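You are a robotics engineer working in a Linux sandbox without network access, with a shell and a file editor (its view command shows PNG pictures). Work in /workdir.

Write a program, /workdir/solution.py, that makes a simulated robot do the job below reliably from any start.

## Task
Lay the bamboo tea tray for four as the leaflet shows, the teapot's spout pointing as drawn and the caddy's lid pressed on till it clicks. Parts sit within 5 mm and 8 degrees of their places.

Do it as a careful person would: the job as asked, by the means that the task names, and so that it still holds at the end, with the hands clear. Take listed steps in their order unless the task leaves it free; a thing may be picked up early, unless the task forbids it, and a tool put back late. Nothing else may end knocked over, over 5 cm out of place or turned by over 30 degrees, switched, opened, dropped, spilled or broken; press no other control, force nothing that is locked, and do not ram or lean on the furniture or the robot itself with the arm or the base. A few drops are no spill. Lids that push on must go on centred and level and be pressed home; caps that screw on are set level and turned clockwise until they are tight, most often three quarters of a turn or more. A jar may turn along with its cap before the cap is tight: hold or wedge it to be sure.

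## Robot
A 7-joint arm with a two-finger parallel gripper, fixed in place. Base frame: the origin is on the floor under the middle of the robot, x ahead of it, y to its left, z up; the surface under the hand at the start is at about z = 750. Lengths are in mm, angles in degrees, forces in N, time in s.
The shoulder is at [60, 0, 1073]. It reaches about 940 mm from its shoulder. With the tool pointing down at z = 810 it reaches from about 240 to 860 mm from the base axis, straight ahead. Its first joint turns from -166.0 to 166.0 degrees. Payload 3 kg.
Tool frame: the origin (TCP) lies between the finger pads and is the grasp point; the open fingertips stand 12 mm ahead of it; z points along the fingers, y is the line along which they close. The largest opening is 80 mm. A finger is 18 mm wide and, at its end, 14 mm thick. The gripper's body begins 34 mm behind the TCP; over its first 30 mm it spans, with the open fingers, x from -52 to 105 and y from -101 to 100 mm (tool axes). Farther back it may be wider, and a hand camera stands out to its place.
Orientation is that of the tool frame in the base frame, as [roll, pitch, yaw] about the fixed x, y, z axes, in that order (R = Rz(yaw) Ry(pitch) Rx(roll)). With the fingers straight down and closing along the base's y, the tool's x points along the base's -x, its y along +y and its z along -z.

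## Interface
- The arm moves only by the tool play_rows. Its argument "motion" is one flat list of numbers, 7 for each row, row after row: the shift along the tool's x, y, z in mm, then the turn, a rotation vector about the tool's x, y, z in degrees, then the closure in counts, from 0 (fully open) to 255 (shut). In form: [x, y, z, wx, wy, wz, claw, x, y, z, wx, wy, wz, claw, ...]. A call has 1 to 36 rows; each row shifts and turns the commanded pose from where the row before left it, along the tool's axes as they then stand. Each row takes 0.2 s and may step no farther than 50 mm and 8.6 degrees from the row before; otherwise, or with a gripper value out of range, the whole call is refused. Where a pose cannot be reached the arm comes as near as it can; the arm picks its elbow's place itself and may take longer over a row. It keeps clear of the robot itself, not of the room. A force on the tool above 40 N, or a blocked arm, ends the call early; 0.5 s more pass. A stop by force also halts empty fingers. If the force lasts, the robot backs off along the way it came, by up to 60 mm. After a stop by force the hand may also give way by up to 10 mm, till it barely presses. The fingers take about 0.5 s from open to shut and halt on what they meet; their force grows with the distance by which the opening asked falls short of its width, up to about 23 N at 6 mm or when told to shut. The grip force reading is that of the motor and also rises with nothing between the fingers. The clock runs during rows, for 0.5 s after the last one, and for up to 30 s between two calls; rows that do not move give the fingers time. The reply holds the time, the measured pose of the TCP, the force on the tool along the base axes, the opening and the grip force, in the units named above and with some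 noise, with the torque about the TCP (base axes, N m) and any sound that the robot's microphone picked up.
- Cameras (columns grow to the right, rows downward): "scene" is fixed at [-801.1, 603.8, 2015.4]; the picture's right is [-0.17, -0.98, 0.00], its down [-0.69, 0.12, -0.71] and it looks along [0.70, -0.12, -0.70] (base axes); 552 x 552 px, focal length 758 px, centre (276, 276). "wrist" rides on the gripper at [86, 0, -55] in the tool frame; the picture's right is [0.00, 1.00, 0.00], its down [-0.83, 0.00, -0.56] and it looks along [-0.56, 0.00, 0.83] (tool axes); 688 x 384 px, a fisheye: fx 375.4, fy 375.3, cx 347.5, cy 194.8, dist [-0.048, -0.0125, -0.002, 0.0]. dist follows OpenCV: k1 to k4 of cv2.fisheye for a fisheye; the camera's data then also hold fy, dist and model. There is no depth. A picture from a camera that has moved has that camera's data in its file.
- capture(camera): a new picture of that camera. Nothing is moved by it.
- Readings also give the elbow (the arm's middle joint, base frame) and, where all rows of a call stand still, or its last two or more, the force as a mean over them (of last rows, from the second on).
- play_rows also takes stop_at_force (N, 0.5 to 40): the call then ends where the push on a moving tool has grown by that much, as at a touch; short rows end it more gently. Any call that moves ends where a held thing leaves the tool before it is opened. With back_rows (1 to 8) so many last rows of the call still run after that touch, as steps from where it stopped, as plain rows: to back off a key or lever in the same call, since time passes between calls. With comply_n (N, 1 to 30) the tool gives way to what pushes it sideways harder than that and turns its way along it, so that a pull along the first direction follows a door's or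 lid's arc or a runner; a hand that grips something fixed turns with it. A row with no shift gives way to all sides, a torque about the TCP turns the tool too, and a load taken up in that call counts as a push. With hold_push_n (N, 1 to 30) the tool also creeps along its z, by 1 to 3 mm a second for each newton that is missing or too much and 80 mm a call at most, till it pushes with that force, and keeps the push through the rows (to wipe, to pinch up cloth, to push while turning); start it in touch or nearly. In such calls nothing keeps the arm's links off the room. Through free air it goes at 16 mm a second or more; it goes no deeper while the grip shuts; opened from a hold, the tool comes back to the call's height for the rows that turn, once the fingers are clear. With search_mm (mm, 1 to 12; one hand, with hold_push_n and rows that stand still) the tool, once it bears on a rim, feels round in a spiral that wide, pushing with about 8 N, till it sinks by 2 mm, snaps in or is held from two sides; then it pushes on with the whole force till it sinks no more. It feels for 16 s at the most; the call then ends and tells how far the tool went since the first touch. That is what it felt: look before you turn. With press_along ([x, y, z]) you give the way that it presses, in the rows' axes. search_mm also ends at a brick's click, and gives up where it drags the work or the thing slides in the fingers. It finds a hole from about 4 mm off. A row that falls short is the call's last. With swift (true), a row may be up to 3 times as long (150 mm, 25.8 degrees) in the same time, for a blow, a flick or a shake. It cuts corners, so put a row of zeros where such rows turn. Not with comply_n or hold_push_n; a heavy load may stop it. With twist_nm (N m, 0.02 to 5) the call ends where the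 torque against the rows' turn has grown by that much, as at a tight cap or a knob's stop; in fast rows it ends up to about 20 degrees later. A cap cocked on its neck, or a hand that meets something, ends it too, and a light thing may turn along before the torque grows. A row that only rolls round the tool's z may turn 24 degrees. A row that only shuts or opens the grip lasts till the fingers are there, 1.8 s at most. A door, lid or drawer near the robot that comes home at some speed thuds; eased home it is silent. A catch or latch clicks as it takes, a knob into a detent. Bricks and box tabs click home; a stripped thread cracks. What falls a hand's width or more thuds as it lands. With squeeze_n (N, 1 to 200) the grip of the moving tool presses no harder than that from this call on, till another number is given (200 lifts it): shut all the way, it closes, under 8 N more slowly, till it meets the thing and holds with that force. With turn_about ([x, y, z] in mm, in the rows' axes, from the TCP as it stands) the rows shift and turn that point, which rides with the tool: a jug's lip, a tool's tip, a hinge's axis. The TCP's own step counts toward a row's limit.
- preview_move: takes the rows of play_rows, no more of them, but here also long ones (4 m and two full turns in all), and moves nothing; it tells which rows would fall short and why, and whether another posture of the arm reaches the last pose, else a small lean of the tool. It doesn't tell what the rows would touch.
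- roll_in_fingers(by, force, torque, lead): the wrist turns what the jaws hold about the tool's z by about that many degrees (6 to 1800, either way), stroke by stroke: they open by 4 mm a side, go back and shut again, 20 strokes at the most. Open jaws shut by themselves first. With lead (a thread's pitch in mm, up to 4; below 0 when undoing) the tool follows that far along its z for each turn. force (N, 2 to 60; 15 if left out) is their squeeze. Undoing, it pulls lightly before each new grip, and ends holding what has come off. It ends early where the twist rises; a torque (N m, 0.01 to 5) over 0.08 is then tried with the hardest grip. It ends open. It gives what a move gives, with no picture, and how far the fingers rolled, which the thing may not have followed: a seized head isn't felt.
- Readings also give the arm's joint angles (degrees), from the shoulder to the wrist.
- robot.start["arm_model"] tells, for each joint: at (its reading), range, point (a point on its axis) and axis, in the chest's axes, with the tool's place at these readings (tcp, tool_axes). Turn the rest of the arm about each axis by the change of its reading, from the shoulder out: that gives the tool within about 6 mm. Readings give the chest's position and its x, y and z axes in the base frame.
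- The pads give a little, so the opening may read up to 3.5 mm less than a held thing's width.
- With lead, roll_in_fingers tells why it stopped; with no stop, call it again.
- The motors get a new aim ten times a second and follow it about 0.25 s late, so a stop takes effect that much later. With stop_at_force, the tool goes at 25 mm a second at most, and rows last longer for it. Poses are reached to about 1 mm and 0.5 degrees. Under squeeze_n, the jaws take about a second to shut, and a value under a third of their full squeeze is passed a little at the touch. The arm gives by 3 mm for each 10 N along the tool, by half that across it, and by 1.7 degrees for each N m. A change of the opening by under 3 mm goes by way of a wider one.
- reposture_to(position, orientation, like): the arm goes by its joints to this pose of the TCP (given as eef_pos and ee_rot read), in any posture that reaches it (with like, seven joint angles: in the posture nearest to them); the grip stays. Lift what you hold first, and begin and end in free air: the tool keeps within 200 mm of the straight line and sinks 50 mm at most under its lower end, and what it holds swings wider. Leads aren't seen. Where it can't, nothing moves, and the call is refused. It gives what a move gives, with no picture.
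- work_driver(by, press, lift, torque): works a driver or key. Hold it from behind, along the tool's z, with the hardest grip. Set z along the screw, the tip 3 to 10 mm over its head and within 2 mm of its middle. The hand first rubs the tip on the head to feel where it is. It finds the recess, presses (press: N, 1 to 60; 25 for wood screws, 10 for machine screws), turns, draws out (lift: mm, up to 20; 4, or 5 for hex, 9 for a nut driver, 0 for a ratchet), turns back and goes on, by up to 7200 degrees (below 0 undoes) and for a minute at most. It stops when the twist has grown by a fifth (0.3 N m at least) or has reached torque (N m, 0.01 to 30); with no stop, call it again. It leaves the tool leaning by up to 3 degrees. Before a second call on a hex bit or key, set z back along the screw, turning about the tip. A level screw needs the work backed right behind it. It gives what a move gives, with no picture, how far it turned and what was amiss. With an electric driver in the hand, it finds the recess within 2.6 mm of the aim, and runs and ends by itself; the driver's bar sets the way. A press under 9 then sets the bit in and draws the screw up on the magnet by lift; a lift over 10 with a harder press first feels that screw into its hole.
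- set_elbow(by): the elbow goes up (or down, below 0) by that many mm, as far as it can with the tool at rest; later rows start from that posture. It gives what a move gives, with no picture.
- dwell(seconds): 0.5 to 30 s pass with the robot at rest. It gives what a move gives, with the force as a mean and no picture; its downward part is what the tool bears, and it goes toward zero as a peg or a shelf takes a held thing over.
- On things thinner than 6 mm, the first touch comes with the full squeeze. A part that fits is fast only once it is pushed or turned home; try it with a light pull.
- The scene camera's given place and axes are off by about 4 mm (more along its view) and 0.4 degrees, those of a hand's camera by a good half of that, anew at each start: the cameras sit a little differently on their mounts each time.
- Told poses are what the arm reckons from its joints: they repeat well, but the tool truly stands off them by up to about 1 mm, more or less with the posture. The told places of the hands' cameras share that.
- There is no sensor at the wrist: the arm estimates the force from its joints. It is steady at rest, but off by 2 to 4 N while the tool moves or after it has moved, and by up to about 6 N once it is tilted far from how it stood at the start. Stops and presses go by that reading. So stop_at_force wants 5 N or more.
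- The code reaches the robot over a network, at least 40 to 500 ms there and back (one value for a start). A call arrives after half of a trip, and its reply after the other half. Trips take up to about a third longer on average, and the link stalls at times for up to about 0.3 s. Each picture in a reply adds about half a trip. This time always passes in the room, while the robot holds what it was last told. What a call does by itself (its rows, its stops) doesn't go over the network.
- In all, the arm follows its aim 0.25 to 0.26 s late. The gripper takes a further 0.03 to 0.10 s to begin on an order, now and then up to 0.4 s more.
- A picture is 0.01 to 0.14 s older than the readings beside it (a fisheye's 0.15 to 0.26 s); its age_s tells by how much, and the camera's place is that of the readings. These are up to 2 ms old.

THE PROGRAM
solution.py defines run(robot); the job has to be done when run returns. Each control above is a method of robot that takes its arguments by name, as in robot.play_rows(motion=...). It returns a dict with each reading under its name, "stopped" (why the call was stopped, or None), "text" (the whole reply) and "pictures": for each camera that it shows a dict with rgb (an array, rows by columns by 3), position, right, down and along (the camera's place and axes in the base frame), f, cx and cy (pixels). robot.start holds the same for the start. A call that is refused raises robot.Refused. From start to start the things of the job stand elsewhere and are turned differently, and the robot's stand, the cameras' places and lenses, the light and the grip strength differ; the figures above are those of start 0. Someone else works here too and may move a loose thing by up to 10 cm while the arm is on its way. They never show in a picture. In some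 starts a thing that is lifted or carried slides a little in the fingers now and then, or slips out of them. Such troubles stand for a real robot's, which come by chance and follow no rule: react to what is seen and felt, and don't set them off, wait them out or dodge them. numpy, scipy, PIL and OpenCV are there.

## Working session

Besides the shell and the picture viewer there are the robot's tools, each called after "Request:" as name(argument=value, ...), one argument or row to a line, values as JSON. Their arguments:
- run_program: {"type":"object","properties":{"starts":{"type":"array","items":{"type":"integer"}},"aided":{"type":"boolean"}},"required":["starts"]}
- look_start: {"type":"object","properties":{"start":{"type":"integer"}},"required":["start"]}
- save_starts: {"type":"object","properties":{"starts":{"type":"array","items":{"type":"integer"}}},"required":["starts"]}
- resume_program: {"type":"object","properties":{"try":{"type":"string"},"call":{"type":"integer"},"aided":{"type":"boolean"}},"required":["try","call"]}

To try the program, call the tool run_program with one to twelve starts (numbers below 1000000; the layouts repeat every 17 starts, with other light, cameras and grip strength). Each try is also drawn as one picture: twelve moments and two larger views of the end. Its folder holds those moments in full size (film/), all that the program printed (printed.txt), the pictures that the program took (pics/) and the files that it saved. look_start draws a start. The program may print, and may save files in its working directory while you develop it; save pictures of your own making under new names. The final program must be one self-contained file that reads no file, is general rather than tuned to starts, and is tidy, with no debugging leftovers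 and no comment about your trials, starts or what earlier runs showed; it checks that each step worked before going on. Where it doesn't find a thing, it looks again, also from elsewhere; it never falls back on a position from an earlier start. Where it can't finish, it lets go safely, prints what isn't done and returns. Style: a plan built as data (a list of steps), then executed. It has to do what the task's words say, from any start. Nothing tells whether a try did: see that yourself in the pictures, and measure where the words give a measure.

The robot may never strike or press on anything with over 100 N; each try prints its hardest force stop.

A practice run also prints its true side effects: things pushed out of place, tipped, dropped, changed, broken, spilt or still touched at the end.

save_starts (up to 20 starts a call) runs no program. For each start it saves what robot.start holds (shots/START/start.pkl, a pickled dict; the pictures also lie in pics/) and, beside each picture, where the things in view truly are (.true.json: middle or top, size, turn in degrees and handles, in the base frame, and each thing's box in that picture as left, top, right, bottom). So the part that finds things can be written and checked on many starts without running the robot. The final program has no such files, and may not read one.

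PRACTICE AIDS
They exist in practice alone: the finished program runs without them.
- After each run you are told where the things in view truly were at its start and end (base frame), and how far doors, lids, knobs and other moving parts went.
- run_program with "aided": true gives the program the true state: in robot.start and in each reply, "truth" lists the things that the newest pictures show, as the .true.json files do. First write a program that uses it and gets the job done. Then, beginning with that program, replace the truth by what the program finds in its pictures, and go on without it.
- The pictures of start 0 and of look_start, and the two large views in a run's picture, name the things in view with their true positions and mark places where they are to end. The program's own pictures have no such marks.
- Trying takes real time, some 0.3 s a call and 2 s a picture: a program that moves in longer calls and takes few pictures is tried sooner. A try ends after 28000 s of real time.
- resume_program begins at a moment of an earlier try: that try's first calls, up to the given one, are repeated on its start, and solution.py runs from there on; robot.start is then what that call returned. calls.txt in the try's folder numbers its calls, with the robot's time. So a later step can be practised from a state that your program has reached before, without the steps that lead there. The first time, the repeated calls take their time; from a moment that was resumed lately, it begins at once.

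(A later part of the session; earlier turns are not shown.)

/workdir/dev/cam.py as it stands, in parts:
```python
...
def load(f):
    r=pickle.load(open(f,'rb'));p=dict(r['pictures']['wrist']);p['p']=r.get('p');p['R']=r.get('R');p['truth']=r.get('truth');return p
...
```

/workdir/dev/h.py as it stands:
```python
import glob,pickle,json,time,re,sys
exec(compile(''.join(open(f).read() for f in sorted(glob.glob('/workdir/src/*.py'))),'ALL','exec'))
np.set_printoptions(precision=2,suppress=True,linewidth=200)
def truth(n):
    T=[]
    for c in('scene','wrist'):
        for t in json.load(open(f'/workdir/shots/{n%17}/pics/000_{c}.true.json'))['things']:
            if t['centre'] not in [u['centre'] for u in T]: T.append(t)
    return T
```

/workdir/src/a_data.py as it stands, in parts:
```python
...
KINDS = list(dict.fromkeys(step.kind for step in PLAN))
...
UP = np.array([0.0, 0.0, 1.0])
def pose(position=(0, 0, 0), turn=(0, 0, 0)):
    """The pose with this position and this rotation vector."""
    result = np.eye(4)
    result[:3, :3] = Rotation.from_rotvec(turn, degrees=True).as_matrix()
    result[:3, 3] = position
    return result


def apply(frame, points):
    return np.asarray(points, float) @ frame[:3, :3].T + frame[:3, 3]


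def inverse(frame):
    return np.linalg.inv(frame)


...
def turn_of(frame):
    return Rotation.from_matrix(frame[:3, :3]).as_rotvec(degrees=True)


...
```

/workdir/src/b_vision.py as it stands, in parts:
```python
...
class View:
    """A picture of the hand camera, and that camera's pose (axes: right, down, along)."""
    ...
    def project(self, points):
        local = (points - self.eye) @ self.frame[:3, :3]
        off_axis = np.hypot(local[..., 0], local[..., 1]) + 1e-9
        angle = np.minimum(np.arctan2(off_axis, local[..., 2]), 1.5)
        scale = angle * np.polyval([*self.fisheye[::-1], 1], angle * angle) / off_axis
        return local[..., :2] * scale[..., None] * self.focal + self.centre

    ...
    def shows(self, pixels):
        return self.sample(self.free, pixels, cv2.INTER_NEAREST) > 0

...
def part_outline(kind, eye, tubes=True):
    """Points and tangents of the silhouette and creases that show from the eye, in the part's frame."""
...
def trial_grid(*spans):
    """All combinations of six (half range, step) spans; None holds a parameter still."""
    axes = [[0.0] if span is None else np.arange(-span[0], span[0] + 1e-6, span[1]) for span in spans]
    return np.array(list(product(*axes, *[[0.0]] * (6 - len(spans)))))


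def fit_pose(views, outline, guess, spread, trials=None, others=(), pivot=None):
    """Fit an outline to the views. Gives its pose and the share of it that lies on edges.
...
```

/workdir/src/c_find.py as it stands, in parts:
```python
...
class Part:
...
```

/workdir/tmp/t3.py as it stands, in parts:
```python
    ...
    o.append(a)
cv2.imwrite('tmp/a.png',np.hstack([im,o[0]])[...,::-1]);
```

View /workdir/runs/006_start0/film.png

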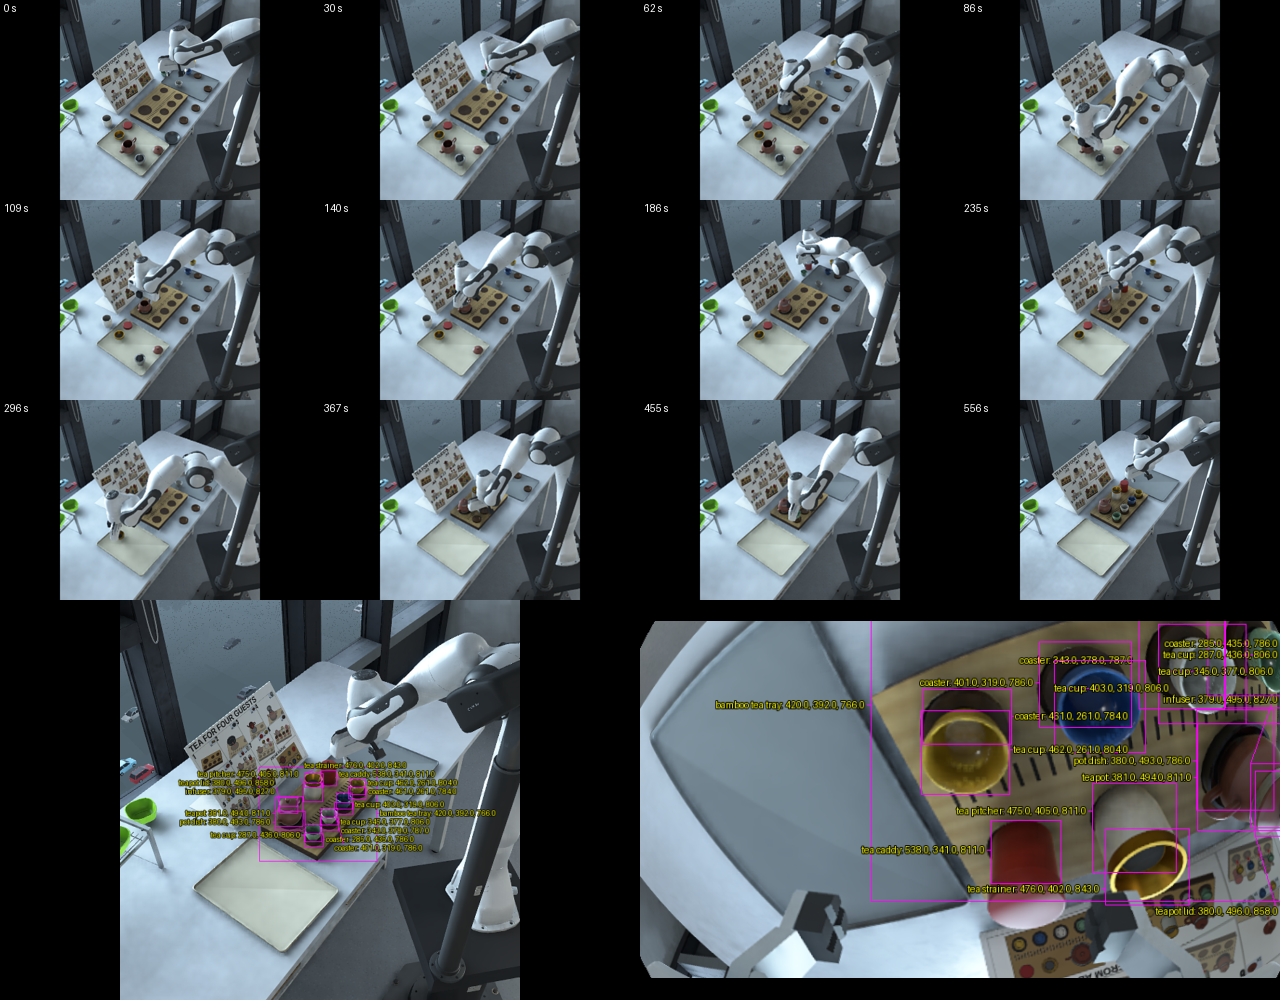

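```bash
cd /workdir; ls runs/006_start0; grep -v '^    #' runs/006_start0/log.txt | cut -c1-200
```

```text
calls.txt
dev.pkl
film
film.png
log.txt
pics
printed.txt
solution.py
tray [416.8 394.3 782. ][ -0.  -0. -45.] mount [-0.2 -0.5 -0.7][-0.  -0.3  0. ] leaf [  5. 179. -32.][60.   2.1  3.6] mats ['[-332.5  -50.   -21. ][ 0.  0. -3.]', '[320.  -42.5 -21. ][0. 0. 0.]'] 16 (
STEP pot dish call 24 cpu 9
  grip [67.5  0.  -1. ] gap 17.8 stretch 306 twist -3
  fit pot dish v[12] merit 0.68 at [149.5 369.2 749.8] d[-0.2  0.3 -0.2] [-0. -0. -0.]
  fit pot dish v[12, 13] merit 0.69 at [149.5 369.1 749.9] d[ 0.  -0.1 -0.1] [-0. -0.  0.]
  held v14 merit 0.66 foot d[-0.6 -3.6  6.9] turn [10.5 -0.5  0.2] o9.0
  fit pot dish v[15] merit 0.53 at [379.7 493.1 778.4] d[ 1.7 -1.  -0.6] [-0.  0. -0.]
  short 4.1
STEP teapot call 46 cpu 10
  grip [132.8   0.    1. ] gap 14.8 stretch 544 twist 48
  fit teapot v[16] merit 0.57 at [116.2 623.4 753.4] d[-0.6  0.4 -0.6] [  -0.     0.  -179.2]
  fit teapot v[16, 17] merit 0.53 at [116.8 623.  754.1] d[ 0.6 -0.4  0.1] [  0.    0.  178.9]
  held v18 merit 0.46 foot d[ 0.9 -0.3 -0.6] turn [ 0.3 -0.3 -0.2] o77.8
  fit teapot v[19] merit 0.55 at [378.8 494.  783.1] d[-1.   0.9 -0.4] [   0.    -0.  -179.5]
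  short 0.1
STEP infuser call 66 cpu 10
  grip [90.  0.  1.] gap 67.8 stretch 487 twist -4
  fit infuser v[20] merit 0.61 at [ 22.6 570.3 753.7] d[-0.2  0.5 -0.3] [-0.  0.  0.]
  fit infuser v[20, 21] merit 0.55 at [ 22.5 570.4 753.4] d[-0.1  0.1 -0.6] [ 0.  0. -0.]
  held v22 merit 0.66 foot d[ 1.2 -0.2 -1.4] turn [-0.1 -0.  -0. ] o53.6
  fit infuser v[23] merit 0.60 at [379.7 494.9 803.6] d[0.9 0.9 0. ] [ 0.  0. -0.]
  short 1.0
STEP teapot lid call 88 cpu 11
  grip [90.  0.  1.] gap 35.6 stretch 386 twist 3
  fit teapot lid v[24] merit 0.54 at [ 82.4 464.6 754. ] d[-0.1 -0.  -0. ] [-0. -0. -0.]
  fit teapot lid v[24, 25] merit 0.57 at [ 82.3 464.7 753.9] d[-0.1  0.1 -0.1] [-0. -0. -0.]
  held v26 merit 0.52 foot d[ 0.6 -0.5  1.4] turn [ 0.3 -2.6  0. ] o14.0
  fit teapot lid v[27] merit 0.46 at [380.2 497.4 842. ] d[ 0.5  2.5 -0. ] [-0. -0. -0.]
  short 2.6
STEP caddy call 108 cpu 11
  grip [22.5  0.   1. ] gap 26.1 stretch 704 twist 3
  fit caddy v[28] merit 0.61 at [805.1 256.6 750. ] d[ 0.1  0.1 -0. ] [-0.  0.  0.]
  fit caddy v[28, 29] merit 0.63 at [805.  256.8 749.7] d[-0.1  0.2 -0.3] [-0. -0.  0.]
  held v30 merit 0.87 foot d[ 0.3  0.1 -0.3] turn [0.1 0.1 0. ] o50.0
  fit caddy v[31] merit 0.29 at [538.7 340.5 778.9] d[ 3.1 -2.8 -0.1] [-0.  0.  0.]
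  short 2.8
STEP pitcher call 125 cpu 11
  grip [45.  0.  1.] gap 12.5 stretch 690 twist -25
  fit pitcher v[32] merit 0.56 at [325.9 728.9 750.1] d[-0.3  1.1  0.1] [-0.  0. -0.]
  fit pitcher v[32, 33] merit 0.51 at [325.6 728.4 750.4] d[-0.3 -0.5  0.4] [-0. -0.  0.]
  held v34 merit 0.70 foot d[ 0.8  0.5 -1.2] turn [-0.2 -0.4 -0. ] o54.4
  fit pitcher v[35] merit 0.44 at [474.6 404.5 779. ] d[ 2.7 -2.5 -0. ] [ 0.  0. -0.]
  short 4.5
STEP caddy lid call 146 cpu 12
  grip [165. -20.   1.] gap 1.7 stretch 573 twist 95
  fit caddy lid v[36] merit 0.77 at [290.3 611.7 753.9] d[ 0.5 -0.2 -0.1] [-0. -0. -0.]
  fit caddy lid v[36, 37] merit 0.70 at [290.4 611.5 753.4] d[ 0.1 -0.2 -0.6] [-0. -0. -0.]
  held v38 merit 0.69 foot d[-1.1 -0.   0.6] turn [ 0.1 -1.4 -0. ] o54.4
  fit caddy lid v[39] merit 0.54 at [540.3 340.9 828.9] d[ 1.6  0.4 -0. ] [-0. -0. -0.]
  short 3.8
STEP strainer call 175 cpu 14
  grip [75.  0.  1.] gap 24.9 stretch 604 twist -1
  fit strainer v[40] merit 0.71 at [221.  666.4 753.6] d[ 0.2  0.2 -0.4] [-0. -0. -0.]
  fit strainer v[40, 41] merit 0.73 at [220.7 666.5 753.8] d[-0.3  0.1 -0.2] [ 0. -0. -0.]
  held v42 merit 0.79 foot d[-0.3  0.1 -0. ] turn [-0.1 -0.3 -0. ] o56.2
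  fit strainer v[43] merit 0.62 at [476.5 402.9 831.5] d[ 1.8 -1.6 -0. ] [ 0.  0. -0.]
  short 3.3
STEP coaster 1 call 198 cpu 14
  grip [52.5  0.   1. ] gap 32.3 stretch 276 twist 1
  fit coaster v[44] merit 0.74 at [272.5 271.5 749.7] d[ 0.   0.2 -0.3] [-0.  0. -0.]
  fit coaster v[44, 45] merit 0.76 at [272.6 271.6 749.6] d[ 0.1  0.1 -0.4] [-0. -0. -0.]
  held v46 merit 0.75 foot d[-0.4  0.1 -0.2] turn [ 0.1 -0.2  0. ] o55.1
  fit coaster v[47] merit 0.63 at [285.7 436.  779. ] d[ 1.1 -0.1  0. ] [0. 0. 0.]
  short 2.5
STEP coaster 2 call 216 cpu 15
  grip [30.  0.  1.] gap 27.7 stretch 276 twist 0
  fit coaster v[48] merit 0.75 at [360.1 171.2 749.7] d[ 0.4 -0.  -0.3] [-0.  0. -0.]
  fit coaster v[48, 49] merit 0.74 at [360.2 171.4 749.9] d[ 0.   0.2 -0.1] [-0.  0.  0.]
  held v50 merit 0.76 foot d[-0.2  0.1  0.3] turn [-0.  -0.3 -0. ] o54.4
  fit coaster v[51] merit 0.58 at [343.5 377.9 778.8] d[ 0.9 -0.2 -0.2] [-0.  0. -0.]
  short 2.5
STEP coaster 3 call 233 cpu 15
  grip [45.  0.  1.] gap 16.3 stretch 384 twist 40
  fit coaster v[52] merit 0.75 at [517.5  42.  753.8] d[ 0.4  0.3 -0.2] [-0.  0. -0.]
  fit coaster v[52, 53] merit 0.76 at [517.5  42.1 753.4] d[ 0.   0.1 -0.6] [ 0. -0. -0.]
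  held v54 merit 0.74 foot d[-0.   0.2 -0.2] turn [ 0.1 -0.2  0. ] o54.4
  fit coaster v[55] merit 0.60 at [401.6 319.5 778.7] d[ 1.2 -0.6 -0.3] [-0.  0. -0.]
  short 1.5
STEP coaster 4 call 254 cpu 16
  grip [292.5   0.    1. ] gap 5.0 stretch 530 twist -74
  fit coaster v[56] merit 0.72 at [665.1  70.8 753.8] d[ 0.1  0.1 -0.2] [ 0.  0. -0.]
  fit coaster v[56, 57] merit 0.70 at [665.1  70.8 753.5] d[-0.1 -0.  -0.5] [-0. -0. -0.]
  held v58 merit 0.69 foot d[-0.2  0.1 -0.3] turn [-0.1  0.   0. ] o54.7
  fit coaster v[59] merit 0.66 at [461.5 260.9 778.7] d[ 3.1 -1.1 -0.4] [ 0.  0. -0.]
  short 2.7
STEP green cup call 275 cpu 17
  grip [30.  0.  1.] gap 16.6 stretch 654 twist 5
  fit green cup v[60] merit 0.56 at [730.  306.5 749.9] d[ 0.3  0.6 -0.1] [-0.  0. -0.]
  fit green cup v[60, 61] merit 0.51 at [730.  306.3 750. ] d[-0.  -0.2 -0. ] [-0.  0. -0.]
  held v62 merit 0.74 foot d[ 1.   0.1 -0.8] turn [ 0.2  0.2 -0. ] o48.6
  fit green cup v[63] merit 0.55 at [288.8 435.7 788.2] d[ 3.2 -0.3  0.2] [0. 0. 0.]
  short 2.6
STEP white cup call 292 cpu 17
  grip [60.  0.  1.] gap 14.5 stretch 495 twist 37
  fit white cup v[64] merit 0.60 at [589.3 229.3 754.3] d[0.4 0.1 0.3] [-0. -0.  0.]
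  fit white cup v[64, 65] merit 0.53 at [588.4 229.4 754.1] d[-0.9  0.1  0.1] [-0.  0.  0.]
  held v66 merit 0.78 foot d[ 1.  -0.2 -0.4] turn [0.1 0.2 0. ] o46.8
  fit white cup v[67] merit 0.47 at [345.3 377.2 787.8] d[ 1.8 -0.7  0. ] [ 0. -0. -0.]
  short 2.6
STEP blue cup call 313 cpu 18
  grip [15.  0.  1.] gap 32.1 stretch 579 twist 3
  fit blue cup v[68] merit 0.59 at [706.8 132.9 754.1] d[-0.6  0.4  0.1] [0. 0. 0.]
  fit blue cup v[68, 69] merit 0.53 at [706.8 132.4 753.9] d[-0.  -0.5 -0.1] [-0.  0.  0.]
  held v70 merit 0.68 foot d[ 0.6  0.2 -0.3] turn [0.  0.2 0. ] o48.2
  fit blue cup v[71] merit 0.46 at [403.9 318.5 787.7] d[ 2.2 -1.   0. ] [ 0.  0. -0.]
  short 2.5
STEP yellow cup call 331 cpu 19
  grip [7.5 0.  1. ] gap 32.2 stretch 674 twist 2
  fit yellow cup v[72] merit 0.56 at [813.4  69.2 750.2] d[0.  0.8 0.2] [-0.  0.  0.]
  fit yellow cup v[72, 73] merit 0.52 at [813.1  69.  750. ] d[-0.3 -0.2 -0. ] [-0.  0. -0.]
  held v74 merit 0.69 foot d[ 0.4  0.1 -0.7] turn [-0.   0.2  0. ] o46.8
  fit yellow cup v[75] merit 0.58 at [462.  261.5 787.7] d[0.5 0.6 0. ] [-0.  0.  0.]
  short -0.3
```

```bash
cd /workdir && sed -n '/STEP pot dish/,/STEP pitcher/p' runs/006_start0/log.txt | grep -v '  fit' | sed -E 's/ J\[[^]]*\]//; s/play //; s/^ +//' | cut -c1-170
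```

```text
STEP pot dish call 24 cpu 9
grip [67.5  0.  -1. ] gap 17.8 stretch 306 twist -3
#25 n15 t48.7 p[210.1, 344.3, 884.7] F[1.5, -1.5, -1.6] o79.9 g0.0 
#27 n7 t50.9 p[186.9, 353.9, 800.8] F[2.0, -1.8, -1.1] o79.9 g0.0 
#29 n6 t53.0 p[186.2, 353.6, 782.0] F[-0.2, -0.8, 0.0] o23.8 g0.1 
#30 n7 t55.0 p[187.3, 353.8, 767.7] F[1.5, -1.3, -1.3] o23.8 g0.1 
#31 n1 t55.9 p[186.4, 354.2, 767.6] F[0.0, -2.8, -0.5] o23.8 g0.1 
#32 n2 t57.1 p[186.6, 354.3, 767.6] F[2.4, -2.0, 1.6] o10.1 g22.5 mean force: [1.25, -2.06, 1.27]
#33 n5 t58.7 p[186.1, 354.4, 782.0] F[0.2, -0.3, -3.6] o9.0 g23.6 
#34 n15 t62.4 p[410.7, 469.7, 816.9] F[1.3, -0.5, -3.4] o9.0 g22.7 
held v14 merit 0.66 foot d[-0.6 -3.6  6.9] turn [10.5 -0.5  0.2] o9.0
#36 n5 t64.6 p[412.0, 469.1, 803.7] F[3.2, -1.1, -2.8] o9.0 g23.4 
#37 n1 t65.4 p[411.9, 469.0, 803.6] F[3.3, -0.6, -2.8] o9.0 g23.0 
#38 n1 t66.2 p[411.8, 467.9, 803.1] F[1.0, -2.1, -1.4] o9.0 g22.8 
#39 n1 t67.1 p[411.8, 469.3, 804.2] F[2.1, -1.2, -1.9] o9.0 g23.5 
#40 n1 t67.9 p[411.8, 468.0, 803.9] F[1.7, -1.1, -4.2] o9.0 g22.6 
#41 n12 t69.8 p[411.4, 468.3, 800.8] F[2.3, -2.4, -1.5] o9.0 g23.0 stopped in row 7: the force on the tool changed by as much as was asked; the commanded pose now lies on
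#42 n2 t71.1 p[411.4, 469.0, 802.8] F[-0.7, 0.5, 3.9] o19.1 g0.0 mean force: [-0.38, -0.61, 2.95]
#43 n5 t72.7 p[411.4, 467.9, 817.8] F[2.2, 0.4, -2.3] o19.8 g0.0 
#44 n1 t73.5 p[411.3, 467.7, 842.6] F[0.6, -0.2, -2.1] o19.8 g0.0 
#45 n6 t75.4 p[378.4, 493.3, 916.7] F[0.7, -2.3, -1.1] o79.9 g0.0 
short 4.1
STEP teapot call 46 cpu 10
grip [132.8   0.    1. ] gap 14.8 stretch 544 twist 48
#47 n13 t78.9 p[117.0, 622.6, 905.1] F[-1.3, -0.3, -2.6] o79.9 g0.1 
#49 n6 t81.0 p[116.5, 623.1, 846.0] F[-1.0, 0.4, -2.0] o79.9 g0.2 
#51 n6 t83.1 p[116.6, 623.0, 827.1] F[0.3, -1.0, -1.4] o79.9 g0.1 
#52 n9 t85.5 p[116.0, 622.9, 809.5] F[-0.3, 0.0, -1.1] o79.9 g0.1 
#53 n1 t86.3 p[115.9, 623.0, 808.1] F[-0.6, -1.2, -1.6] o79.9 g0.0 
#54 n1 t87.2 p[116.9, 623.0, 808.4] F[0.2, -1.1, -2.4] o79.9 g0.0 
#55 n10 t89.8 p[116.7, 622.8, 785.5] F[-0.6, -1.1, -1.4] o79.9 g0.1 
#56 n2 t91.0 p[116.7, 622.8, 785.5] F[-0.7, 0.3, -1.7] o77.8 g23.0 mean force: [-1.19, -0.26, -1.76]
#57 n5 t92.7 p[117.4, 622.6, 799.9] F[-0.7, -0.8, -3.8] o77.8 g22.8 
#58 n16 t96.5 p[379.8, 492.9, 844.8] F[0.4, -1.3, -2.9] o77.8 g23.1 
held v18 merit 0.46 foot d[ 0.9 -0.3 -0.6] turn [ 0.3 -0.3 -0.2] o77.8
#60 n5 t98.4 p[379.2, 494.0, 830.2] F[-0.2, -1.4, -2.6] o77.8 g22.5 
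#61 n21 t103.2 p[379.1, 494.2, 814.3] F[-0.6, -3.0, 1.3] o77.8 g23.6 
#62 n2 t105.6 p[379.0, 494.2, 814.4] F[0.2, -1.5, -1.5] o79.9 g0.1 mean force: [0.39, -1.5, -1.73]
#63 n10 t108.2 p[379.2, 493.6, 856.8] F[-0.8, -0.2, -3.9] o79.9 g0.1 
#64 n1 t109.1 p[378.8, 493.7, 881.5] F[1.5, -1.3, -1.8] o79.9 g0.1 
#65 n4 t110.5 p[379.9, 492.5, 961.6] F[0.3, 0.5, -1.1] o79.9 g0.2 
short 0.1
STEP infuser call 66 cpu 10
grip [90.  0.  1.] gap 67.8 stretch 487 twist -4
#67 n12 t113.9 p[22.7, 568.8, 923.9] F[2.1, -0.8, -2.1] o79.9 g0.1 
#69 n7 t116.2 p[22.3, 569.6, 835.8] F[0.6, 0.1, -1.7] o79.9 g0.1 
#71 n6 t118.2 p[22.2, 570.1, 816.8] F[0.1, -0.9, -1.4] o68.0 g0.0 
#72 n7 t120.3 p[22.2, 570.5, 803.8] F[-1.4, -1.5, -1.1] o68.0 g0.2 
#73 n2 t121.6 p[22.2, 570.5, 803.8] F[-1.0, -1.1, -0.6] o54.0 g22.4 mean force: [-1.35, -1.31, -0.77]
#74 n5 t123.2 p[22.5, 570.6, 818.6] F[0.0, -0.2, -2.8] o54.0 g23.0 
#75 n19 t127.7 p[379.3, 493.3, 909.2] F[0.1, 1.1, -1.1] o53.6 g22.7 
held v22 merit 0.66 foot d[ 1.2 -0.2 -1.4] turn [-0.1 -0.  -0. ] o53.6
#77 n6 t129.8 p[379.3, 494.6, 894.2] F[0.8, -0.2, 0.1] o53.6 g22.5 
#78 n1 t130.6 p[379.7, 495.8, 893.1] F[1.1, 0.4, -0.8] o53.6 g22.1 
#79 n1 t131.5 p[379.8, 495.8, 893.2] F[0.6, 0.0, -0.8] o53.6 g22.7 
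#80 n1 t132.3 p[379.7, 494.6, 893.5] F[-0.6, -1.4, -1.6] o53.6 g22.5 
#81 n1 t133.1 p[378.8, 494.6, 892.9] F[-1.1, -0.9, -2.6] o53.6 g23.0 
#82 n12 t136.2 p[378.8, 496.0, 864.0] F[-1.0, -1.5, -1.4] o53.6 g22.7 
#83 n15 t139.8 p[379.9, 496.0, 853.6] F[-2.1, -0.8, 3.1] o53.6 g22.8 
#84 n2 t141.5 p[379.9, 495.8, 853.7] F[0.0, -0.9, -2.2] o63.7 g0.1 mean force: [-0.2, -0.91, -2.27]
#85 n5 t143.1 p[380.6, 494.5, 866.8] F[-0.1, 0.2, -2.8] o63.7 g0.1 
#86 n1 t143.9 p[380.3, 495.1, 892.2] F[0.1, -0.4, -2.0] o63.7 g0.0 
#87 n4 t145.4 p[378.6, 493.6, 971.1] F[0.4, 0.5, -3.9] o79.6 g0.1 
short 1.0
STEP teapot lid call 88 cpu 11
grip [90.  0.  1.] gap 35.6 stretch 386 twist 3
#89 n10 t148.3 p[82.1, 464.7, 906.7] F[0.2, -0.3, -1.1] o79.6 g0.0 
#91 n7 t150.6 p[81.5, 464.5, 821.0] F[0.7, -1.5, -1.5] o79.6 g0.1 
#93 n6 t152.7 p[83.2, 464.7, 802.5] F[-0.3, -0.8, -1.0] o28.4 g0.1 
#94 n8 t154.9 p[82.4, 464.2, 787.4] F[-0.4, -0.8, -1.0] o28.4 g0.0 
#95 n2 t156.1 p[82.4, 464.3, 787.5] F[0.0, -0.5, -0.8] o14.4 g23.3 mean force: [-0.12, -0.61, -0.85]
#96 n5 t157.8 p[82.2, 464.4, 802.0] F[-0.4, -0.4, -1.4] o14.4 g22.7 
#97 n17 t161.9 p[379.9, 493.9, 902.3] F[-0.5, -2.2, -1.5] o14.0 g23.0 
held v26 merit 0.52 foot d[ 0.6 -0.5  1.4] turn [ 0.3 -2.6  0. ] o14.0
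#99 n5 t163.7 p[380.4, 497.0, 890.1] F[0.1, -0.8, -1.0] o14.0 g23.2 
#100 n1 t164.6 p[380.2, 496.2, 889.1] F[-0.1, -0.2, -1.6] o14.0 g22.8 
#101 n1 t165.4 p[381.1, 496.1, 887.9] F[0.7, -1.2, -3.3] o14.0 g22.7 
#102 n1 t166.2 p[380.6, 496.3, 888.3] F[0.1, -0.6, -1.3] o14.0 g23.0 
#103 n15 t169.8 p[380.3, 496.5, 879.7] F[-1.0, -1.6, -2.0] o14.0 g22.9 stopped in row 15: the force on the tool changed by as much as was asked; the commanded pose now li
#104 n2 t171.1 p[380.2, 496.5, 879.6] F[-0.5, -0.6, -2.2] o23.8 g0.0 mean force: [-0.81, -0.95, -2.27]
#105 n5 t172.7 p[380.1, 496.5, 896.7] F[-0.5, 0.4, -3.9] o23.8 g0.1 
#106 n1 t173.5 p[380.4, 496.3, 921.8] F[-1.3, -2.0, -2.4] o23.8 g0.0 
#107 n4 t174.9 p[379.6, 495.1, 993.1] F[0.3, -1.6, -0.5] o79.9 g0.0 
short 2.6
STEP caddy call 108 cpu 11
grip [22.5  0.   1. ] gap 26.1 stretch 704 twist 3
#109 n14 t178.7 p[804.1, 255.9, 915.9] F[-0.7, 0.6, -2.6] o79.9 g0.0 
#111 n6 t180.8 p[804.2, 255.9, 845.2] F[-1.0, -0.2, -2.8] o79.9 g0.1 
#113 n6 t182.8 p[805.2, 256.9, 825.4] F[0.1, -1.3, -1.9] o63.0 g0.0 
#114 n13 t186.1 p[805.2, 256.9, 795.4] F[-1.0, -1.1, -1.9] o63.0 g0.0 
#115 n2 t187.3 p[805.1, 256.9, 795.3] F[-1.1, -2.0, -1.5] o50.0 g22.8 mean force: [-1.03, -1.98, -1.27]
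#116 n5 t188.9 p[805.1, 257.1, 810.4] F[-0.8, 0.2, -3.9] o50.0 g22.9 
#117 n16 t192.8 p[535.3, 343.6, 846.3] F[0.2, 0.8, -3.3] o50.0 g22.9 
held v30 merit 0.87 foot d[ 0.3  0.1 -0.3] turn [0.1 0.1 0. ] o50.0
#119 n5 t194.7 p[535.7, 343.4, 831.1] F[-1.0, -1.8, -1.5] o50.0 g22.8 
#120 n12 t197.4 p[535.8, 343.4, 827.1] F[-0.1, -1.4, -1.0] o50.0 g22.9 stopped in row 11: the force on the tool changed by as much as was asked; the commanded pose now li
#121 n2 t198.6 p[535.8, 343.4, 827.1] F[1.3, -0.6, -2.2] o59.0 g0.1 mean force: [0.81, -1.16, -1.91]
#122 n8 t200.9 p[535.8, 343.4, 859.9] F[-0.2, -1.3, -3.2] o59.0 g0.0 
#123 n1 t201.7 p[535.7, 343.3, 884.4] F[-0.1, -0.3, -3.1] o59.0 g0.0 
#124 n4 t203.1 p[535.6, 343.5, 961.1] F[-0.6, -0.4, -2.7] o79.9 g0.1 
short 2.8
STEP pitcher call 125 cpu 11
```

```bash
cd /workdir && cat > dev/tr.py <<'E'
import pickle,sys
looks,fits=pickle.load(open(sys.argv[1]+'/dev.pkl','rb'))
last={}
for i,l in enumerate(looks):
    o=[]
    T=l['truth']
    if isinstance(T,dict): T=T.get('things') or sum([v if isinstance(v,list) else v.get('things',[]) for v in T.values()],[])
    for t in T or []:
        key=(t['name'],tuple(t['centre']),t['tilt'])
        if key not in last and i>11 and 740<t['centre'][2]: o.append(f"{t['name']} {[int(c) for c in t['centre']]} t{t['tilt']} {[int(c) for c in t['foot_top_z']]}")
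        last[key]=1
    if o: print(i,l['call'],'; '.join(o))
E
python3 dev/tr.py runs/006_start0
```

```text
14 35 pot dish [379, 494, 800] t10 [782, 819]
15 46 bamboo tea tray [420, 392, 766] t0 [750, 782]; pot dish [380, 493, 786] t0 [778, 795]
18 59 teapot [381, 491, 842] t0 [813, 871]
19 66 teapot [380, 492, 811] t0 [783, 840]
22 76 infuser [379, 493, 882] t0 [859, 906]
23 88 teapot [381, 493, 811] t0 [783, 840]; infuser [380, 495, 827] t1 [803, 850]
26 98 teapot lid [380, 494, 881] t0 [865, 896]
27 108 teapot [381, 494, 811] t0 [783, 840]; infuser [379, 495, 827] t1 [803, 850]; teapot lid [380, 496, 858] t1 [842, 874]
30 118 tea caddy [535, 343, 832] t0 [801, 863]
31 125 tea caddy [537, 341, 811] t5 [778, 844]
32 127 square bowl [247, 980, 921] t0 [899, 943]
34 135 tea pitcher [473, 408, 831] t0 [800, 862]
35 146 tea pitcher [474, 405, 811] t5 [777, 845]
39 175 tea caddy [538, 341, 811] t5 [778, 844]
40 177 caddy lid [539, 340, 841] t5 [830, 851]
42 187 tea strainer [474, 403, 869] t1 [858, 880]
43 198 tea strainer [476, 402, 843] t5 [830, 857]
46 209 coaster [284, 436, 808] t0 [801, 815]
47 216 coaster [285, 435, 787] t5 [777, 796]
49 220 grey tray [614, 139, 755] t0 [750, 761]
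50 226 coaster [342, 377, 807] t1 [800, 813]
51 233 coaster [343, 377, 787] t5 [777, 796]
54 243 coaster [400, 319, 807] t1 [800, 814]
55 254 coaster [401, 319, 787] t5 [777, 796]
58 264 coaster [458, 263, 806] t0 [800, 813]
59 275 tea pitcher [475, 405, 811] t5 [777, 845]; coaster [461, 261, 784] t0 [778, 791]
62 285 tea cup [285, 436, 827] t0 [810, 844]
63 292 coaster [285, 435, 786] t4 [778, 795]; tea cup [287, 436, 806] t4 [786, 826]
66 302 tea cup [343, 377, 827] t0 [810, 844]
67 313 tea cup [345, 377, 806] t4 [786, 826]; coaster [343, 378, 787] t4 [777, 796]
70 323 tea cup [401, 318, 827] t0 [810, 844]
71 331 tea cup [403, 319, 806] t4 [787, 825]; coaster [401, 319, 786] t4 [778, 795]
74 341 tea cup [460, 260, 827] t0 [810, 845]
75 352 tea cup [462, 261, 804] t0 [787, 821]
```

```bash
cd /workdir && ls runs/006_start0/pics | head -5; cat > dev/v.py <<'E'
exec(open('/workdir/dev/h.py').read())
K={k.name:k for k in KINDS}
def load(run):
    looks,fits=pickle.load(open(run+'/dev.pkl','rb'))
    files=sorted(glob.glob(run+'/pics/*_wrist.png'))
    files=files[len(files)-len(looks):]
    cache={}
    def view(i):
        if i not in cache:
            l=looks[i];rgb=cv2.imread(files[i])[...,::-1]
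            v=View(dict(l['pic'],rgb=rgb),l['tool'],l['opening'],l['mount'] if i>12 else looks[-1]['mount']);v.raw=rgb;v.id=i;v.truth=l['truth'];v.opening=l['opening'];cache[i]=v
        return cache[i]
    return view,fits,looks
def tile(v,kind,T,size=400,draw=True,margin=1.5):
    c=apply(T,UP*kind.height/2);px=v.project(c[None])[0]
    r=margin*np.hypot(kind.radius,kind.height/2)*v.focal[0]/np.linalg.norm(v.eye-c)
    s=size/(2*r);M=np.array([[s,0,size/2-s*px[0]],[0,s,size/2-s*px[1]]])
    im=cv2.warpAffine(np.ascontiguousarray(v.raw[...,::-1]),M,(size,size),flags=cv2.INTER_CUBIC)
    im=(255*(im/255.)**0.7).astype(np.uint8)
    if draw:
        p,_=part_outline(kind,apply(inverse(T),v.eye));q=v.project(apply(T,p))
        for u in q[v.shows(q)]@M[:,:2].T+M[:,2]: cv2.circle(im,tuple(np.round(u).astype(int).tolist()),1,(0,255,0),-1)
    cv2.putText(im,str(v.id),(3,14),0,0.5,(0,0,255),1)
    return im
def sheet(tiles,cols,name='tmp/a.png'):
    tiles=list(tiles)
    while len(tiles)%cols: tiles.append(np.zeros_like(tiles[0]))
    cv2.imwrite(name,np.vstack([np.hstack(tiles[k:k+cols]) for k in range(0,len(tiles),cols)]))
E
cat > tmp/t6.py <<'E'
exec(open('dev/v.py').read())
view,fits,looks=load('runs/006_start0')
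F=[f for f in fits if f[1]=='pot dish']
sheet([tile(view(f[4][-1]),K[f[1]],f[3],450,d,1.35) for d in (0,1) for f in F[1:]],3)
E
python3 tmp/t6.py
```

```text
000_scene.json
000_scene.png
000_wrist.json
000_wrist.png
001_wrist.json
```

View /workdir/tmp/a.png

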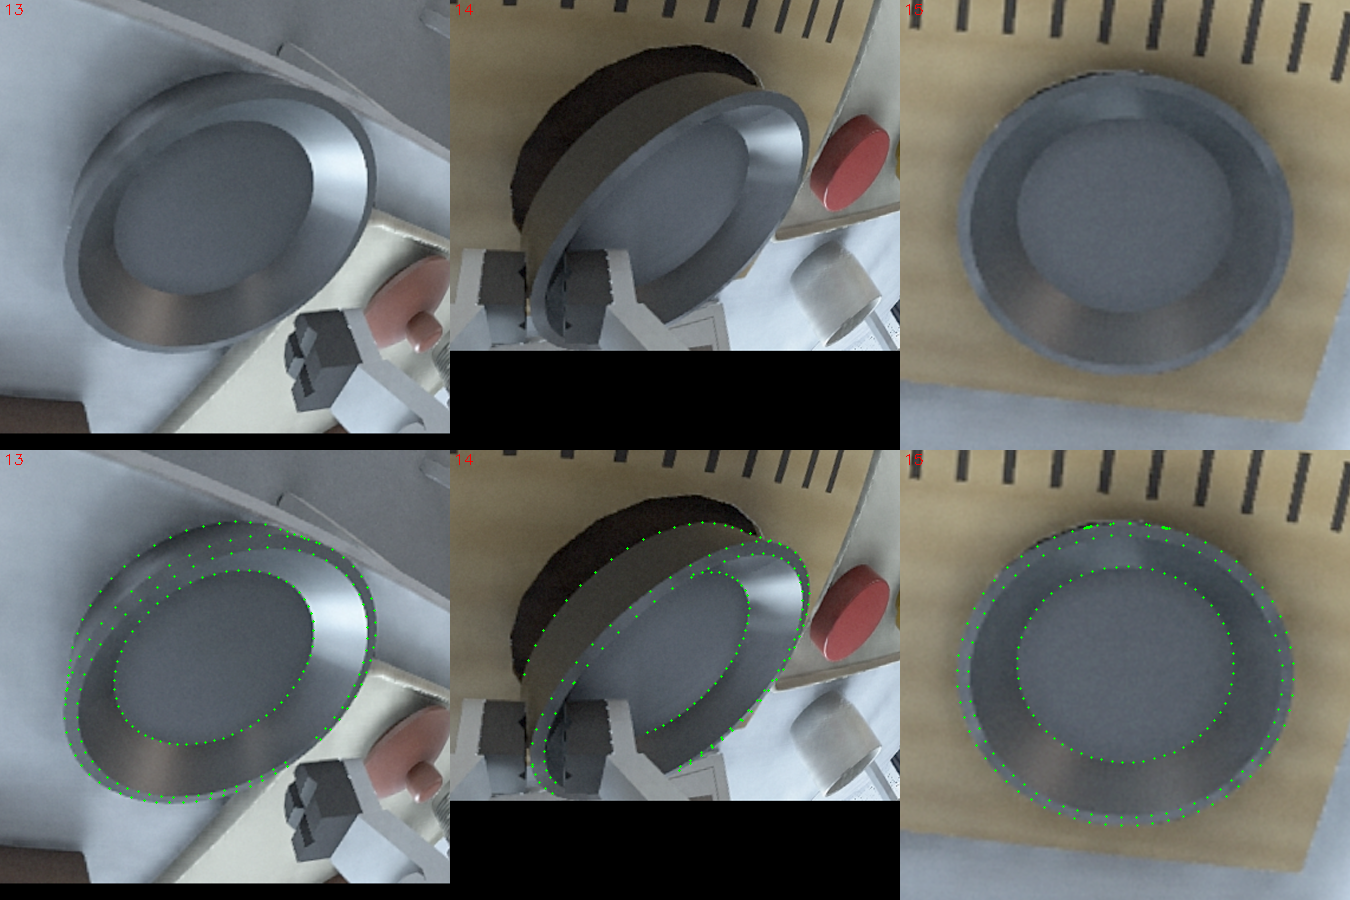

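```bash
cd /workdir && sed -n '/STEP caddy lid/,/STEP strainer/p' runs/006_start0/log.txt | grep -v '  fit' | sed -E 's/ J\[[^]]*\]//; s/play //; s/^ +//' | tail -17 | cut -c1-250; cat > tmp/t7.py <<'E'
exec(open('dev/v.py').read())
view,fits,looks=load('runs/006_start0')
tray=pose((420.3,392.2,782),(0,0,-45));laid=[]
for k,f in enumerate(fits):
    if f[0]=='held' or fits[k-1][0]=='held':
        v=view(f[4][-1]);me=Part(K[f[1]],f[3])
        o=[]
        for sp in((20,20,1.5,.01,.01,10),(20,20,.01,.01,.01,.01)):
            T,s=fit_pose([v],tray_outline,tray,sp,trial_grid((3,.5),(3,.5)),laid+[me]);d=inverse(tray)@T
            o.append(f'{d[:3,3]} {turn_of(d)[2]:.2f} {s:.2f}')
        print(f[0],f[1],*o)
        if f[0]!='held': laid.append(me)
E
python3 tmp/t7.py
```

```text
#160 n1 t263.9 p[540.4, 341.5, 862.3] F[-0.6, 0.3, -0.3] o54.4 g22.9 
#161 n1 t264.8 p[540.3, 341.5, 862.4] F[-0.4, 0.5, -0.4] o54.4 g22.4 
#162 n20 t269.0 p[540.4, 342.2, 850.3] F[1.8, -2.7, 2.1] o54.4 g22.9 stopped in row 18: the force on the tool changed by as much as was asked; the commanded pose now lies on the row's line, as far along as the tool got
#163 n2 t270.2 p[540.1, 342.0, 849.9] F[0.9, -1.1, -0.7] o63.4 g0.1 mean force: [0.97, -1.62, -0.55]
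#164 n5 t271.9 p[540.1, 341.9, 867.4] F[1.7, -0.5, -2.5] o63.4 g0.1 
#165 n5 t273.5 p[538.2, 340.4, 875.8] F[-1.1, -1.3, -2.9] o63.4 g0.0 
#166 n2 t274.7 p[538.3, 340.2, 875.7] F[-1.8, -1.3, -3.7] o20.2 g0.0 mean force: [-1.54, -1.16, -3.84]
#167 n25 t279.5 p[538.7, 340.9, 862.0] F[-0.8, 0.1, 1.1] o20.2 g0.2 stopped in row 21: the force on the tool changed by as much as was asked; the commanded pose now lies on the row's line, as far along as the tool got
#168 n5 t281.1 p[538.6, 340.5, 861.8] F[-0.3, -0.2, 1.7] o20.2 g0.0 mean force: [0.26, -0.2, 1.78]
#169 n5 t282.8 p[538.9, 340.2, 861.4] F[-1.2, -1.6, 6.0] o20.2 g0.3 mean force: [-1.24, -1.63, 6.03]
#170 n5 t284.4 p[539.0, 340.4, 861.2] F[0.6, -1.5, 8.9] o20.2 g0.1 mean force: [-0.73, -3.15, 9.52]
#171 n5 t286.0 p[539.2, 340.4, 861.1] F[-0.6, -1.8, 12.6] o20.2 g0.1 mean force: [-0.69, -1.61, 13.02]
#172 n5 t287.6 p[540.0, 340.7, 861.0] F[-2.5, -2.7, 17.3] o20.2 g0.0 mean force: [-2.23, -2.64, 17.95]
#173 n1 t288.5 p[537.6, 340.0, 875.6] F[-0.5, -0.8, -3.4] o20.2 g0.1 
#174 n4 t289.9 p[538.2, 340.0, 963.5] F[-0.9, -0.3, -2.5] o79.9 g0.0 
short 3.8
STEP strainer call 175 cpu 14
held pot dish [-1.35 -2.06 -0.09] -0.08 0.45 [-1.36 -1.99 -0.  ] -0.00 0.45
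fit pot dish [-0.27  0.18 -0.56] -0.16 0.86 [-0.43 -0.12 -0.  ] -0.00 0.81
held teapot [-0.12  0.2  -0.31] -0.12 0.88 [-0.02  0.45 -0.  ] -0.00 0.85
fit teapot [-0.45  0.12 -0.56] -0.18 0.85 [-0.29  0.53 -0.  ] -0.00 0.83
held infuser [-0.3   0.34 -0.57] -0.20 0.87 [-0.44  0.05 -0.  ] -0.00 0.81
fit infuser [ 0.03  0.63 -0.5 ] -0.17 0.86 [-0.07  0.33 -0.  ] -0.00 0.83
held teapot lid [-0.13  0.46 -0.35] -0.23 0.86 [-0.23  0.18 -0.  ] -0.00 0.82
fit teapot lid [-0.25  0.8  -0.49] -0.26 0.84 [-0.29  0.47 -0.  ] -0.00 0.81
held caddy [-0.21  0.18  0.  ] -0.11 0.88 [-0.22  0.05  0.  ] -0.00 0.88
fit caddy [-0.15  0.65 -0.17] -0.17 0.80 [-0.11  0.53 -0.  ] -0.00 0.80
held pitcher [ 0.11  0.31 -0.24] -0.07 0.84 [-0.02  0.23 -0.  ] -0.00 0.83
fit pitcher [-0.43  0.31 -0.26] -0.03 0.74 [-0.56  0.25 -0.  ] -0.00 0.73
held caddy lid [-0.29  0.28  0.1 ] -0.16 0.89 [-0.33  0.15  0.  ] -0.00 0.86
fit caddy lid [-0.28  0.49 -0.04] -0.13 0.85 [-0.26  0.45  0.  ] -0.00 0.84
held strainer [-0.53  0.15 -0.19] -0.03 0.80 [-0.52  0.08 -0.  ] -0.00 0.79
fit strainer [-0.17  0.2  -0.04] -0.11 0.77 [-0.21  0.11 -0.  ] -0.00 0.77
held coaster [ 0.08  0.4  -0.13] -0.20 0.81 [-0.11  0.56 -0.  ] -0.00 0.78
fit coaster [-0.11  0.8  -0.55] -0.16 0.83 [-0.3   0.54 -0.  ] -0.00 0.78
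held coaster [-0.34  0.29 -0.04] -0.07 0.81 [-0.38  0.32 -0.  ] -0.00 0.81
fit coaster [-0.01  0.34 -0.15] -0.19 0.80 [-0.13  0.22 -0.  ] -0.00 0.78
held coaster [-0.13  0.21  0.17] -0.11 0.82 [-0.23  0.29  0.  ] -0.00 0.81
fit coaster [-0.23  0.43 -0.09] -0.13 0.81 [-0.29  0.32 -0.  ] -0.00 0.80
held coaster [ 0.04 -0.11  0.31] -0.00 0.81 [-0.07  0.05  0.  ] -0.00 0.78
fit coaster [-0.1   0.5  -0.11] -0.16 0.83 [-0.09  0.35 -0.  ] -0.00 0.82
held green cup [-0.24  0.25 -0.36] -0.17 0.79 [-0.41  0.26 -0.  ] -0.00 0.75
fit green cup [ 0.02  0.7  -0.76] -0.22 0.78 [-0.31  0.29 -0.  ] -0.00 0.72
held white cup [-0.36  0.19 -0.3 ] -0.23 0.77 [-0.5   0.31 -0.  ] -0.00 0.70
fit white cup [-0.13  0.25 -0.02] -0.18 0.78 [-0.2   0.25 -0.  ] -0.00 0.76
held blue cup [-0.01  0.34 -0.03] -0.22 0.79 [-0.17  0.33 -0.  ] -0.00 0.73
fit blue cup [-0.45  0.06  0.16] -0.17 0.79 [-0.51  0.05  0.  ] -0.00 0.77
held yellow cup [-0.05  0.12  0.09] -0.08 0.78 [-0.13  0.08  0.  ] -0.00 0.78
fit yellow cup [-0.3   0.51  0.17] -0.16 0.77 [-0.4   0.45  0.  ] -0.00 0.76
```

```bash
cd /workdir && sed -n '36,41p' runs/006_start0/calls.txt | cut -c1-250; cat runs/006_start0/printed.txt | head -5; cat tmp/prof.py | head -70
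```

```text
36 64.6 s play_rows
37 65.4 s play_rows
38 66.2 s play_rows
39 67.1 s play_rows
40 67.9 s play_rows
41 69.8 s play_rows
import sys; sys.path.insert(0,'dev')
from cam import *
from scipy.spatial.transform import Rotation as Rot
from scipy.optimize import least_squares
np.set_printoptions(precision=1,suppress=True,linewidth=200)
c=pickle.load(open('tmp/ba_cam.pkl','rb'))
def cor(p):
    A=np.stack([p['right'],p['down'],p['along']],1);B=A@Rot.from_rotvec(c[3:6],degrees=True).as_matrix()
    return dict(p,position=p['position']+A@c[:3]+[0,-1.1,.8],right=B[:,0],down=B[:,1],along=B[:,2])
fs=sorted(glob.glob('runs/003_start0/shot*.pkl'))
O={
'dish':(5,(149,369,750),[(0,0,0),(42,0,0),(45.5,17,1),(42,17,1),(30,4,1),(0,4,0)]),
'lid':(8,(82,465,754),[(0,0,0),(16,0,0),(18,8,0),(28.5,8,0),(28.5,9,0),(18,14.5,0),(6,18,0),(7.5,24,0),(7.5,29,0),(5,31,0),(0,31,0)]),
'inf':(11,(23,570,754),[(0,0,0),(18,0,0),(22,37,0),(28,37,0),(28,46,1),(22.5,46,1),(16.5,2,1),(0,2,0)]),
'pot':(14,(118,621,754),[(0,0,0),(26,0,0),(27,4,0),(35,14,0),(38.5,26,0),(36,40,0),(28,54,0),(28,57,1),(25.5,57,1),(25,4,0),(0,4,0)]),
'str':(17,(221,666,754),[(0,0,0),(18,0,0),(25,10,0),(29.5,10,0),(29.5,21,1),(27,21,1),(16.5,2,1),(0,2,0)]),
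'pit':(20,(326,727,750),[(0,0,0),(24,0,0),(27,10,0),(28.3,30,0),(28.3,61,0),(27.5,62,0),(26,61.5,1),(24,4,0),(0,4,0)]),
'clid':(23,(287,610,754),[(0,0,0),(27.5,0,0),(27.5,15,1),(0,15,0)]),
'coa':(26,(360,171,750),[(0,0,0),(27.5,0,0),(28,13,1),(19.5,13,1),(16.5,9,1),(0,9,0)]),
'cupw':(29,(588,229,754),[(0,0,0),(14,0,0),(15,7,0),(22,14,0),(24.7,33,0),(24,34,0),(22.5,33.5,1),(20,14,0),(0,8,0)]),
'cupb':(32,(706,132,754),[(0,0,0),(14,0,0),(15,7,0),(22,14,0),(24.7,33,0),(24,34,0),(22.5,33.5,1),(20,14,0),(0,8,0)]),
'cupg':(35,(730,306,750),[(0,0,0),(14,0,0),(15,7,0),(22,14,0),(24.7,33,0),(24,34,0),(22.5,33.5,1),(20,14,0),(0,8,0)]),
'cad':(38,(804,256,750),[(0,0,0),(25.5,0,0),(25.5,52,1),(24,52,1),(24,59,0),(22,62,1),(0,62,0)]),
}
def topo(pr,C):
    """returns (segment, t, phi, kind)"""
    r,z=pr[:,0],pr[:,1];d=np.diff(pr[:,:2],axis=0);nr,nz=d[:,1],-d[:,0];D=np.hypot(*C[:2]);a0=np.arctan2(C[1],C[0])
    ph=np.linspace(0,2*np.pi,72,endpoint=False);out=[]
    front=nr[:,None]*(D*np.cos(ph)-r[:-1,None])+(nz*(C[2]-z[:-1]))[:,None]>0
    for k in range(1,len(pr)-1):
        cvx=d[k-1,0]*d[k,1]-d[k-1,1]*d[k,0]>0
        m=((front[k-1]!=front[k])&cvx)|(front[k-1]&front[k]&(pr[k,2]>0))
        out+=[(k,0,a+a0,0) for a in ph[m]]
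    for k in range(len(d)):
        if nr[k]<=.3: continue
        cs=(r[k]-nz[k]*(C[2]-z[k])/nr[k])/D
        if abs(cs)<1:
            n=int(np.hypot(*d[k])/3)
            out+=[(k,(j+.5)/n,a0+s*np.arccos(cs),1) for j in range(n) for s in(-1,1)]
    T=np.array(out);X,_=geo(pr,T)
    occ=np.zeros((400,300),np.uint8);cv2.fillPoly(occ,[np.round(pr[:,:2]*4).astype(np.int32)],1);occ=cv2.erode(occ,np.ones((3,3)))
    u=C-X;u/=np.linalg.norm(u,axis=1)[:,None];Y=X[:,None]+u[:,None]*np.arange(1,100,.5)[None,:,None]
    return T[~occ[np.clip(Y[...,2]*4+.5,0,399).astype(int),np.clip(np.hypot(Y[...,0],Y[...,1])*4+.5,0,299).astype(int)].any(1)]
def geo(pr,T):
    k=T[:,0].astype(int);d=pr[k+1,:2]-pr[k,:2];q=pr[k,:2]+T[:,1:2]*d;cs,sn=np.cos(T[:,2]),np.sin(T[:,2])
    t=np.where(T[:,3:]>0,np.stack([d[:,0]*cs,d[:,0]*sn,d[:,1]],1),np.stack([-sn,cs,0*cs],1))
    return np.stack([q[:,0]*cs,q[:,0]*sn,q[:,1]],1),t/np.linalg.norm(t,axis=1)[:,None]
cols=[]
for name,(i,pos,pr) in O.items():
    pr0=np.array(pr,float);P=[cor(load(fs[i+j])) for j in range(3)]
    x=np.zeros(2+pr0[:,:2].size)
    def un(x):
        pr=pr0.copy();pr[:,:2]+=x[2:].reshape(-1,2);return np.array(pos)+[*x[:2],0],pr
    for w,pw in ((9,100),(5,100),(3,100),(4,1),(3,.7),(2,.7)):
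        o3,pr=un(x);obs=[]
        for p in P:
            T=topo(pr,p['position']-o3);X,t=geo(pr,T);uv=proj(p,X+o3);t=proj(p,X+o3+.1*t)-uv;n=np.stack([t[:,1],-t[:,0]],1);n/=np.linalg.norm(n,axis=1)[:,None]
            im=cv2.GaussianBlur(p['rgb'].astype(np.float32),(0,0),.7)
            o=np.arange(-w,w+.01,.25);S=(uv[:,None]+o[None,:,None]*n[:,None]).astype(np.float32)
            f=lambda S:cv2.remap(im,S[...,0].astype(np.float32),S[...,1].astype(np.float32),cv2.INTER_CUBIC)
            G=np.linalg.norm(f(S+.5*n[:,None])-f(S-.5*n[:,None]),axis=2);k=G.argmax(1);ok=(k>0)&(k<len(o)-1)&(G.max(1)>4)
            obs.append((T[ok],(uv+o[k,None]*n)[ok],n[ok]))
        def res(x):
            o3,pr=un(x);W=np.ones((len(pr),2))*pw;W[pr0[:,1]==0,1]=100
            return np.concatenate([((proj(p,geo(pr,T)[0]+o3)-u)*n).sum(1) for p,(T,u,n) in zip(P,obs)]+[x[2:]*W.ravel()])
        x=least_squares(res,x,loss='soft_l1',f_scale=.7).x
    o3,pr=un(x);print(name,x[:2],pr[:,:2].round(1).tolist())
    col=[]
    for p in P[1:]:
        im,to=crop(p,o3+[0,0,pr[:,1].max()/2],75 if name=='pot' else 50 if name=='dish' else 42,400);im=gam(im)
```

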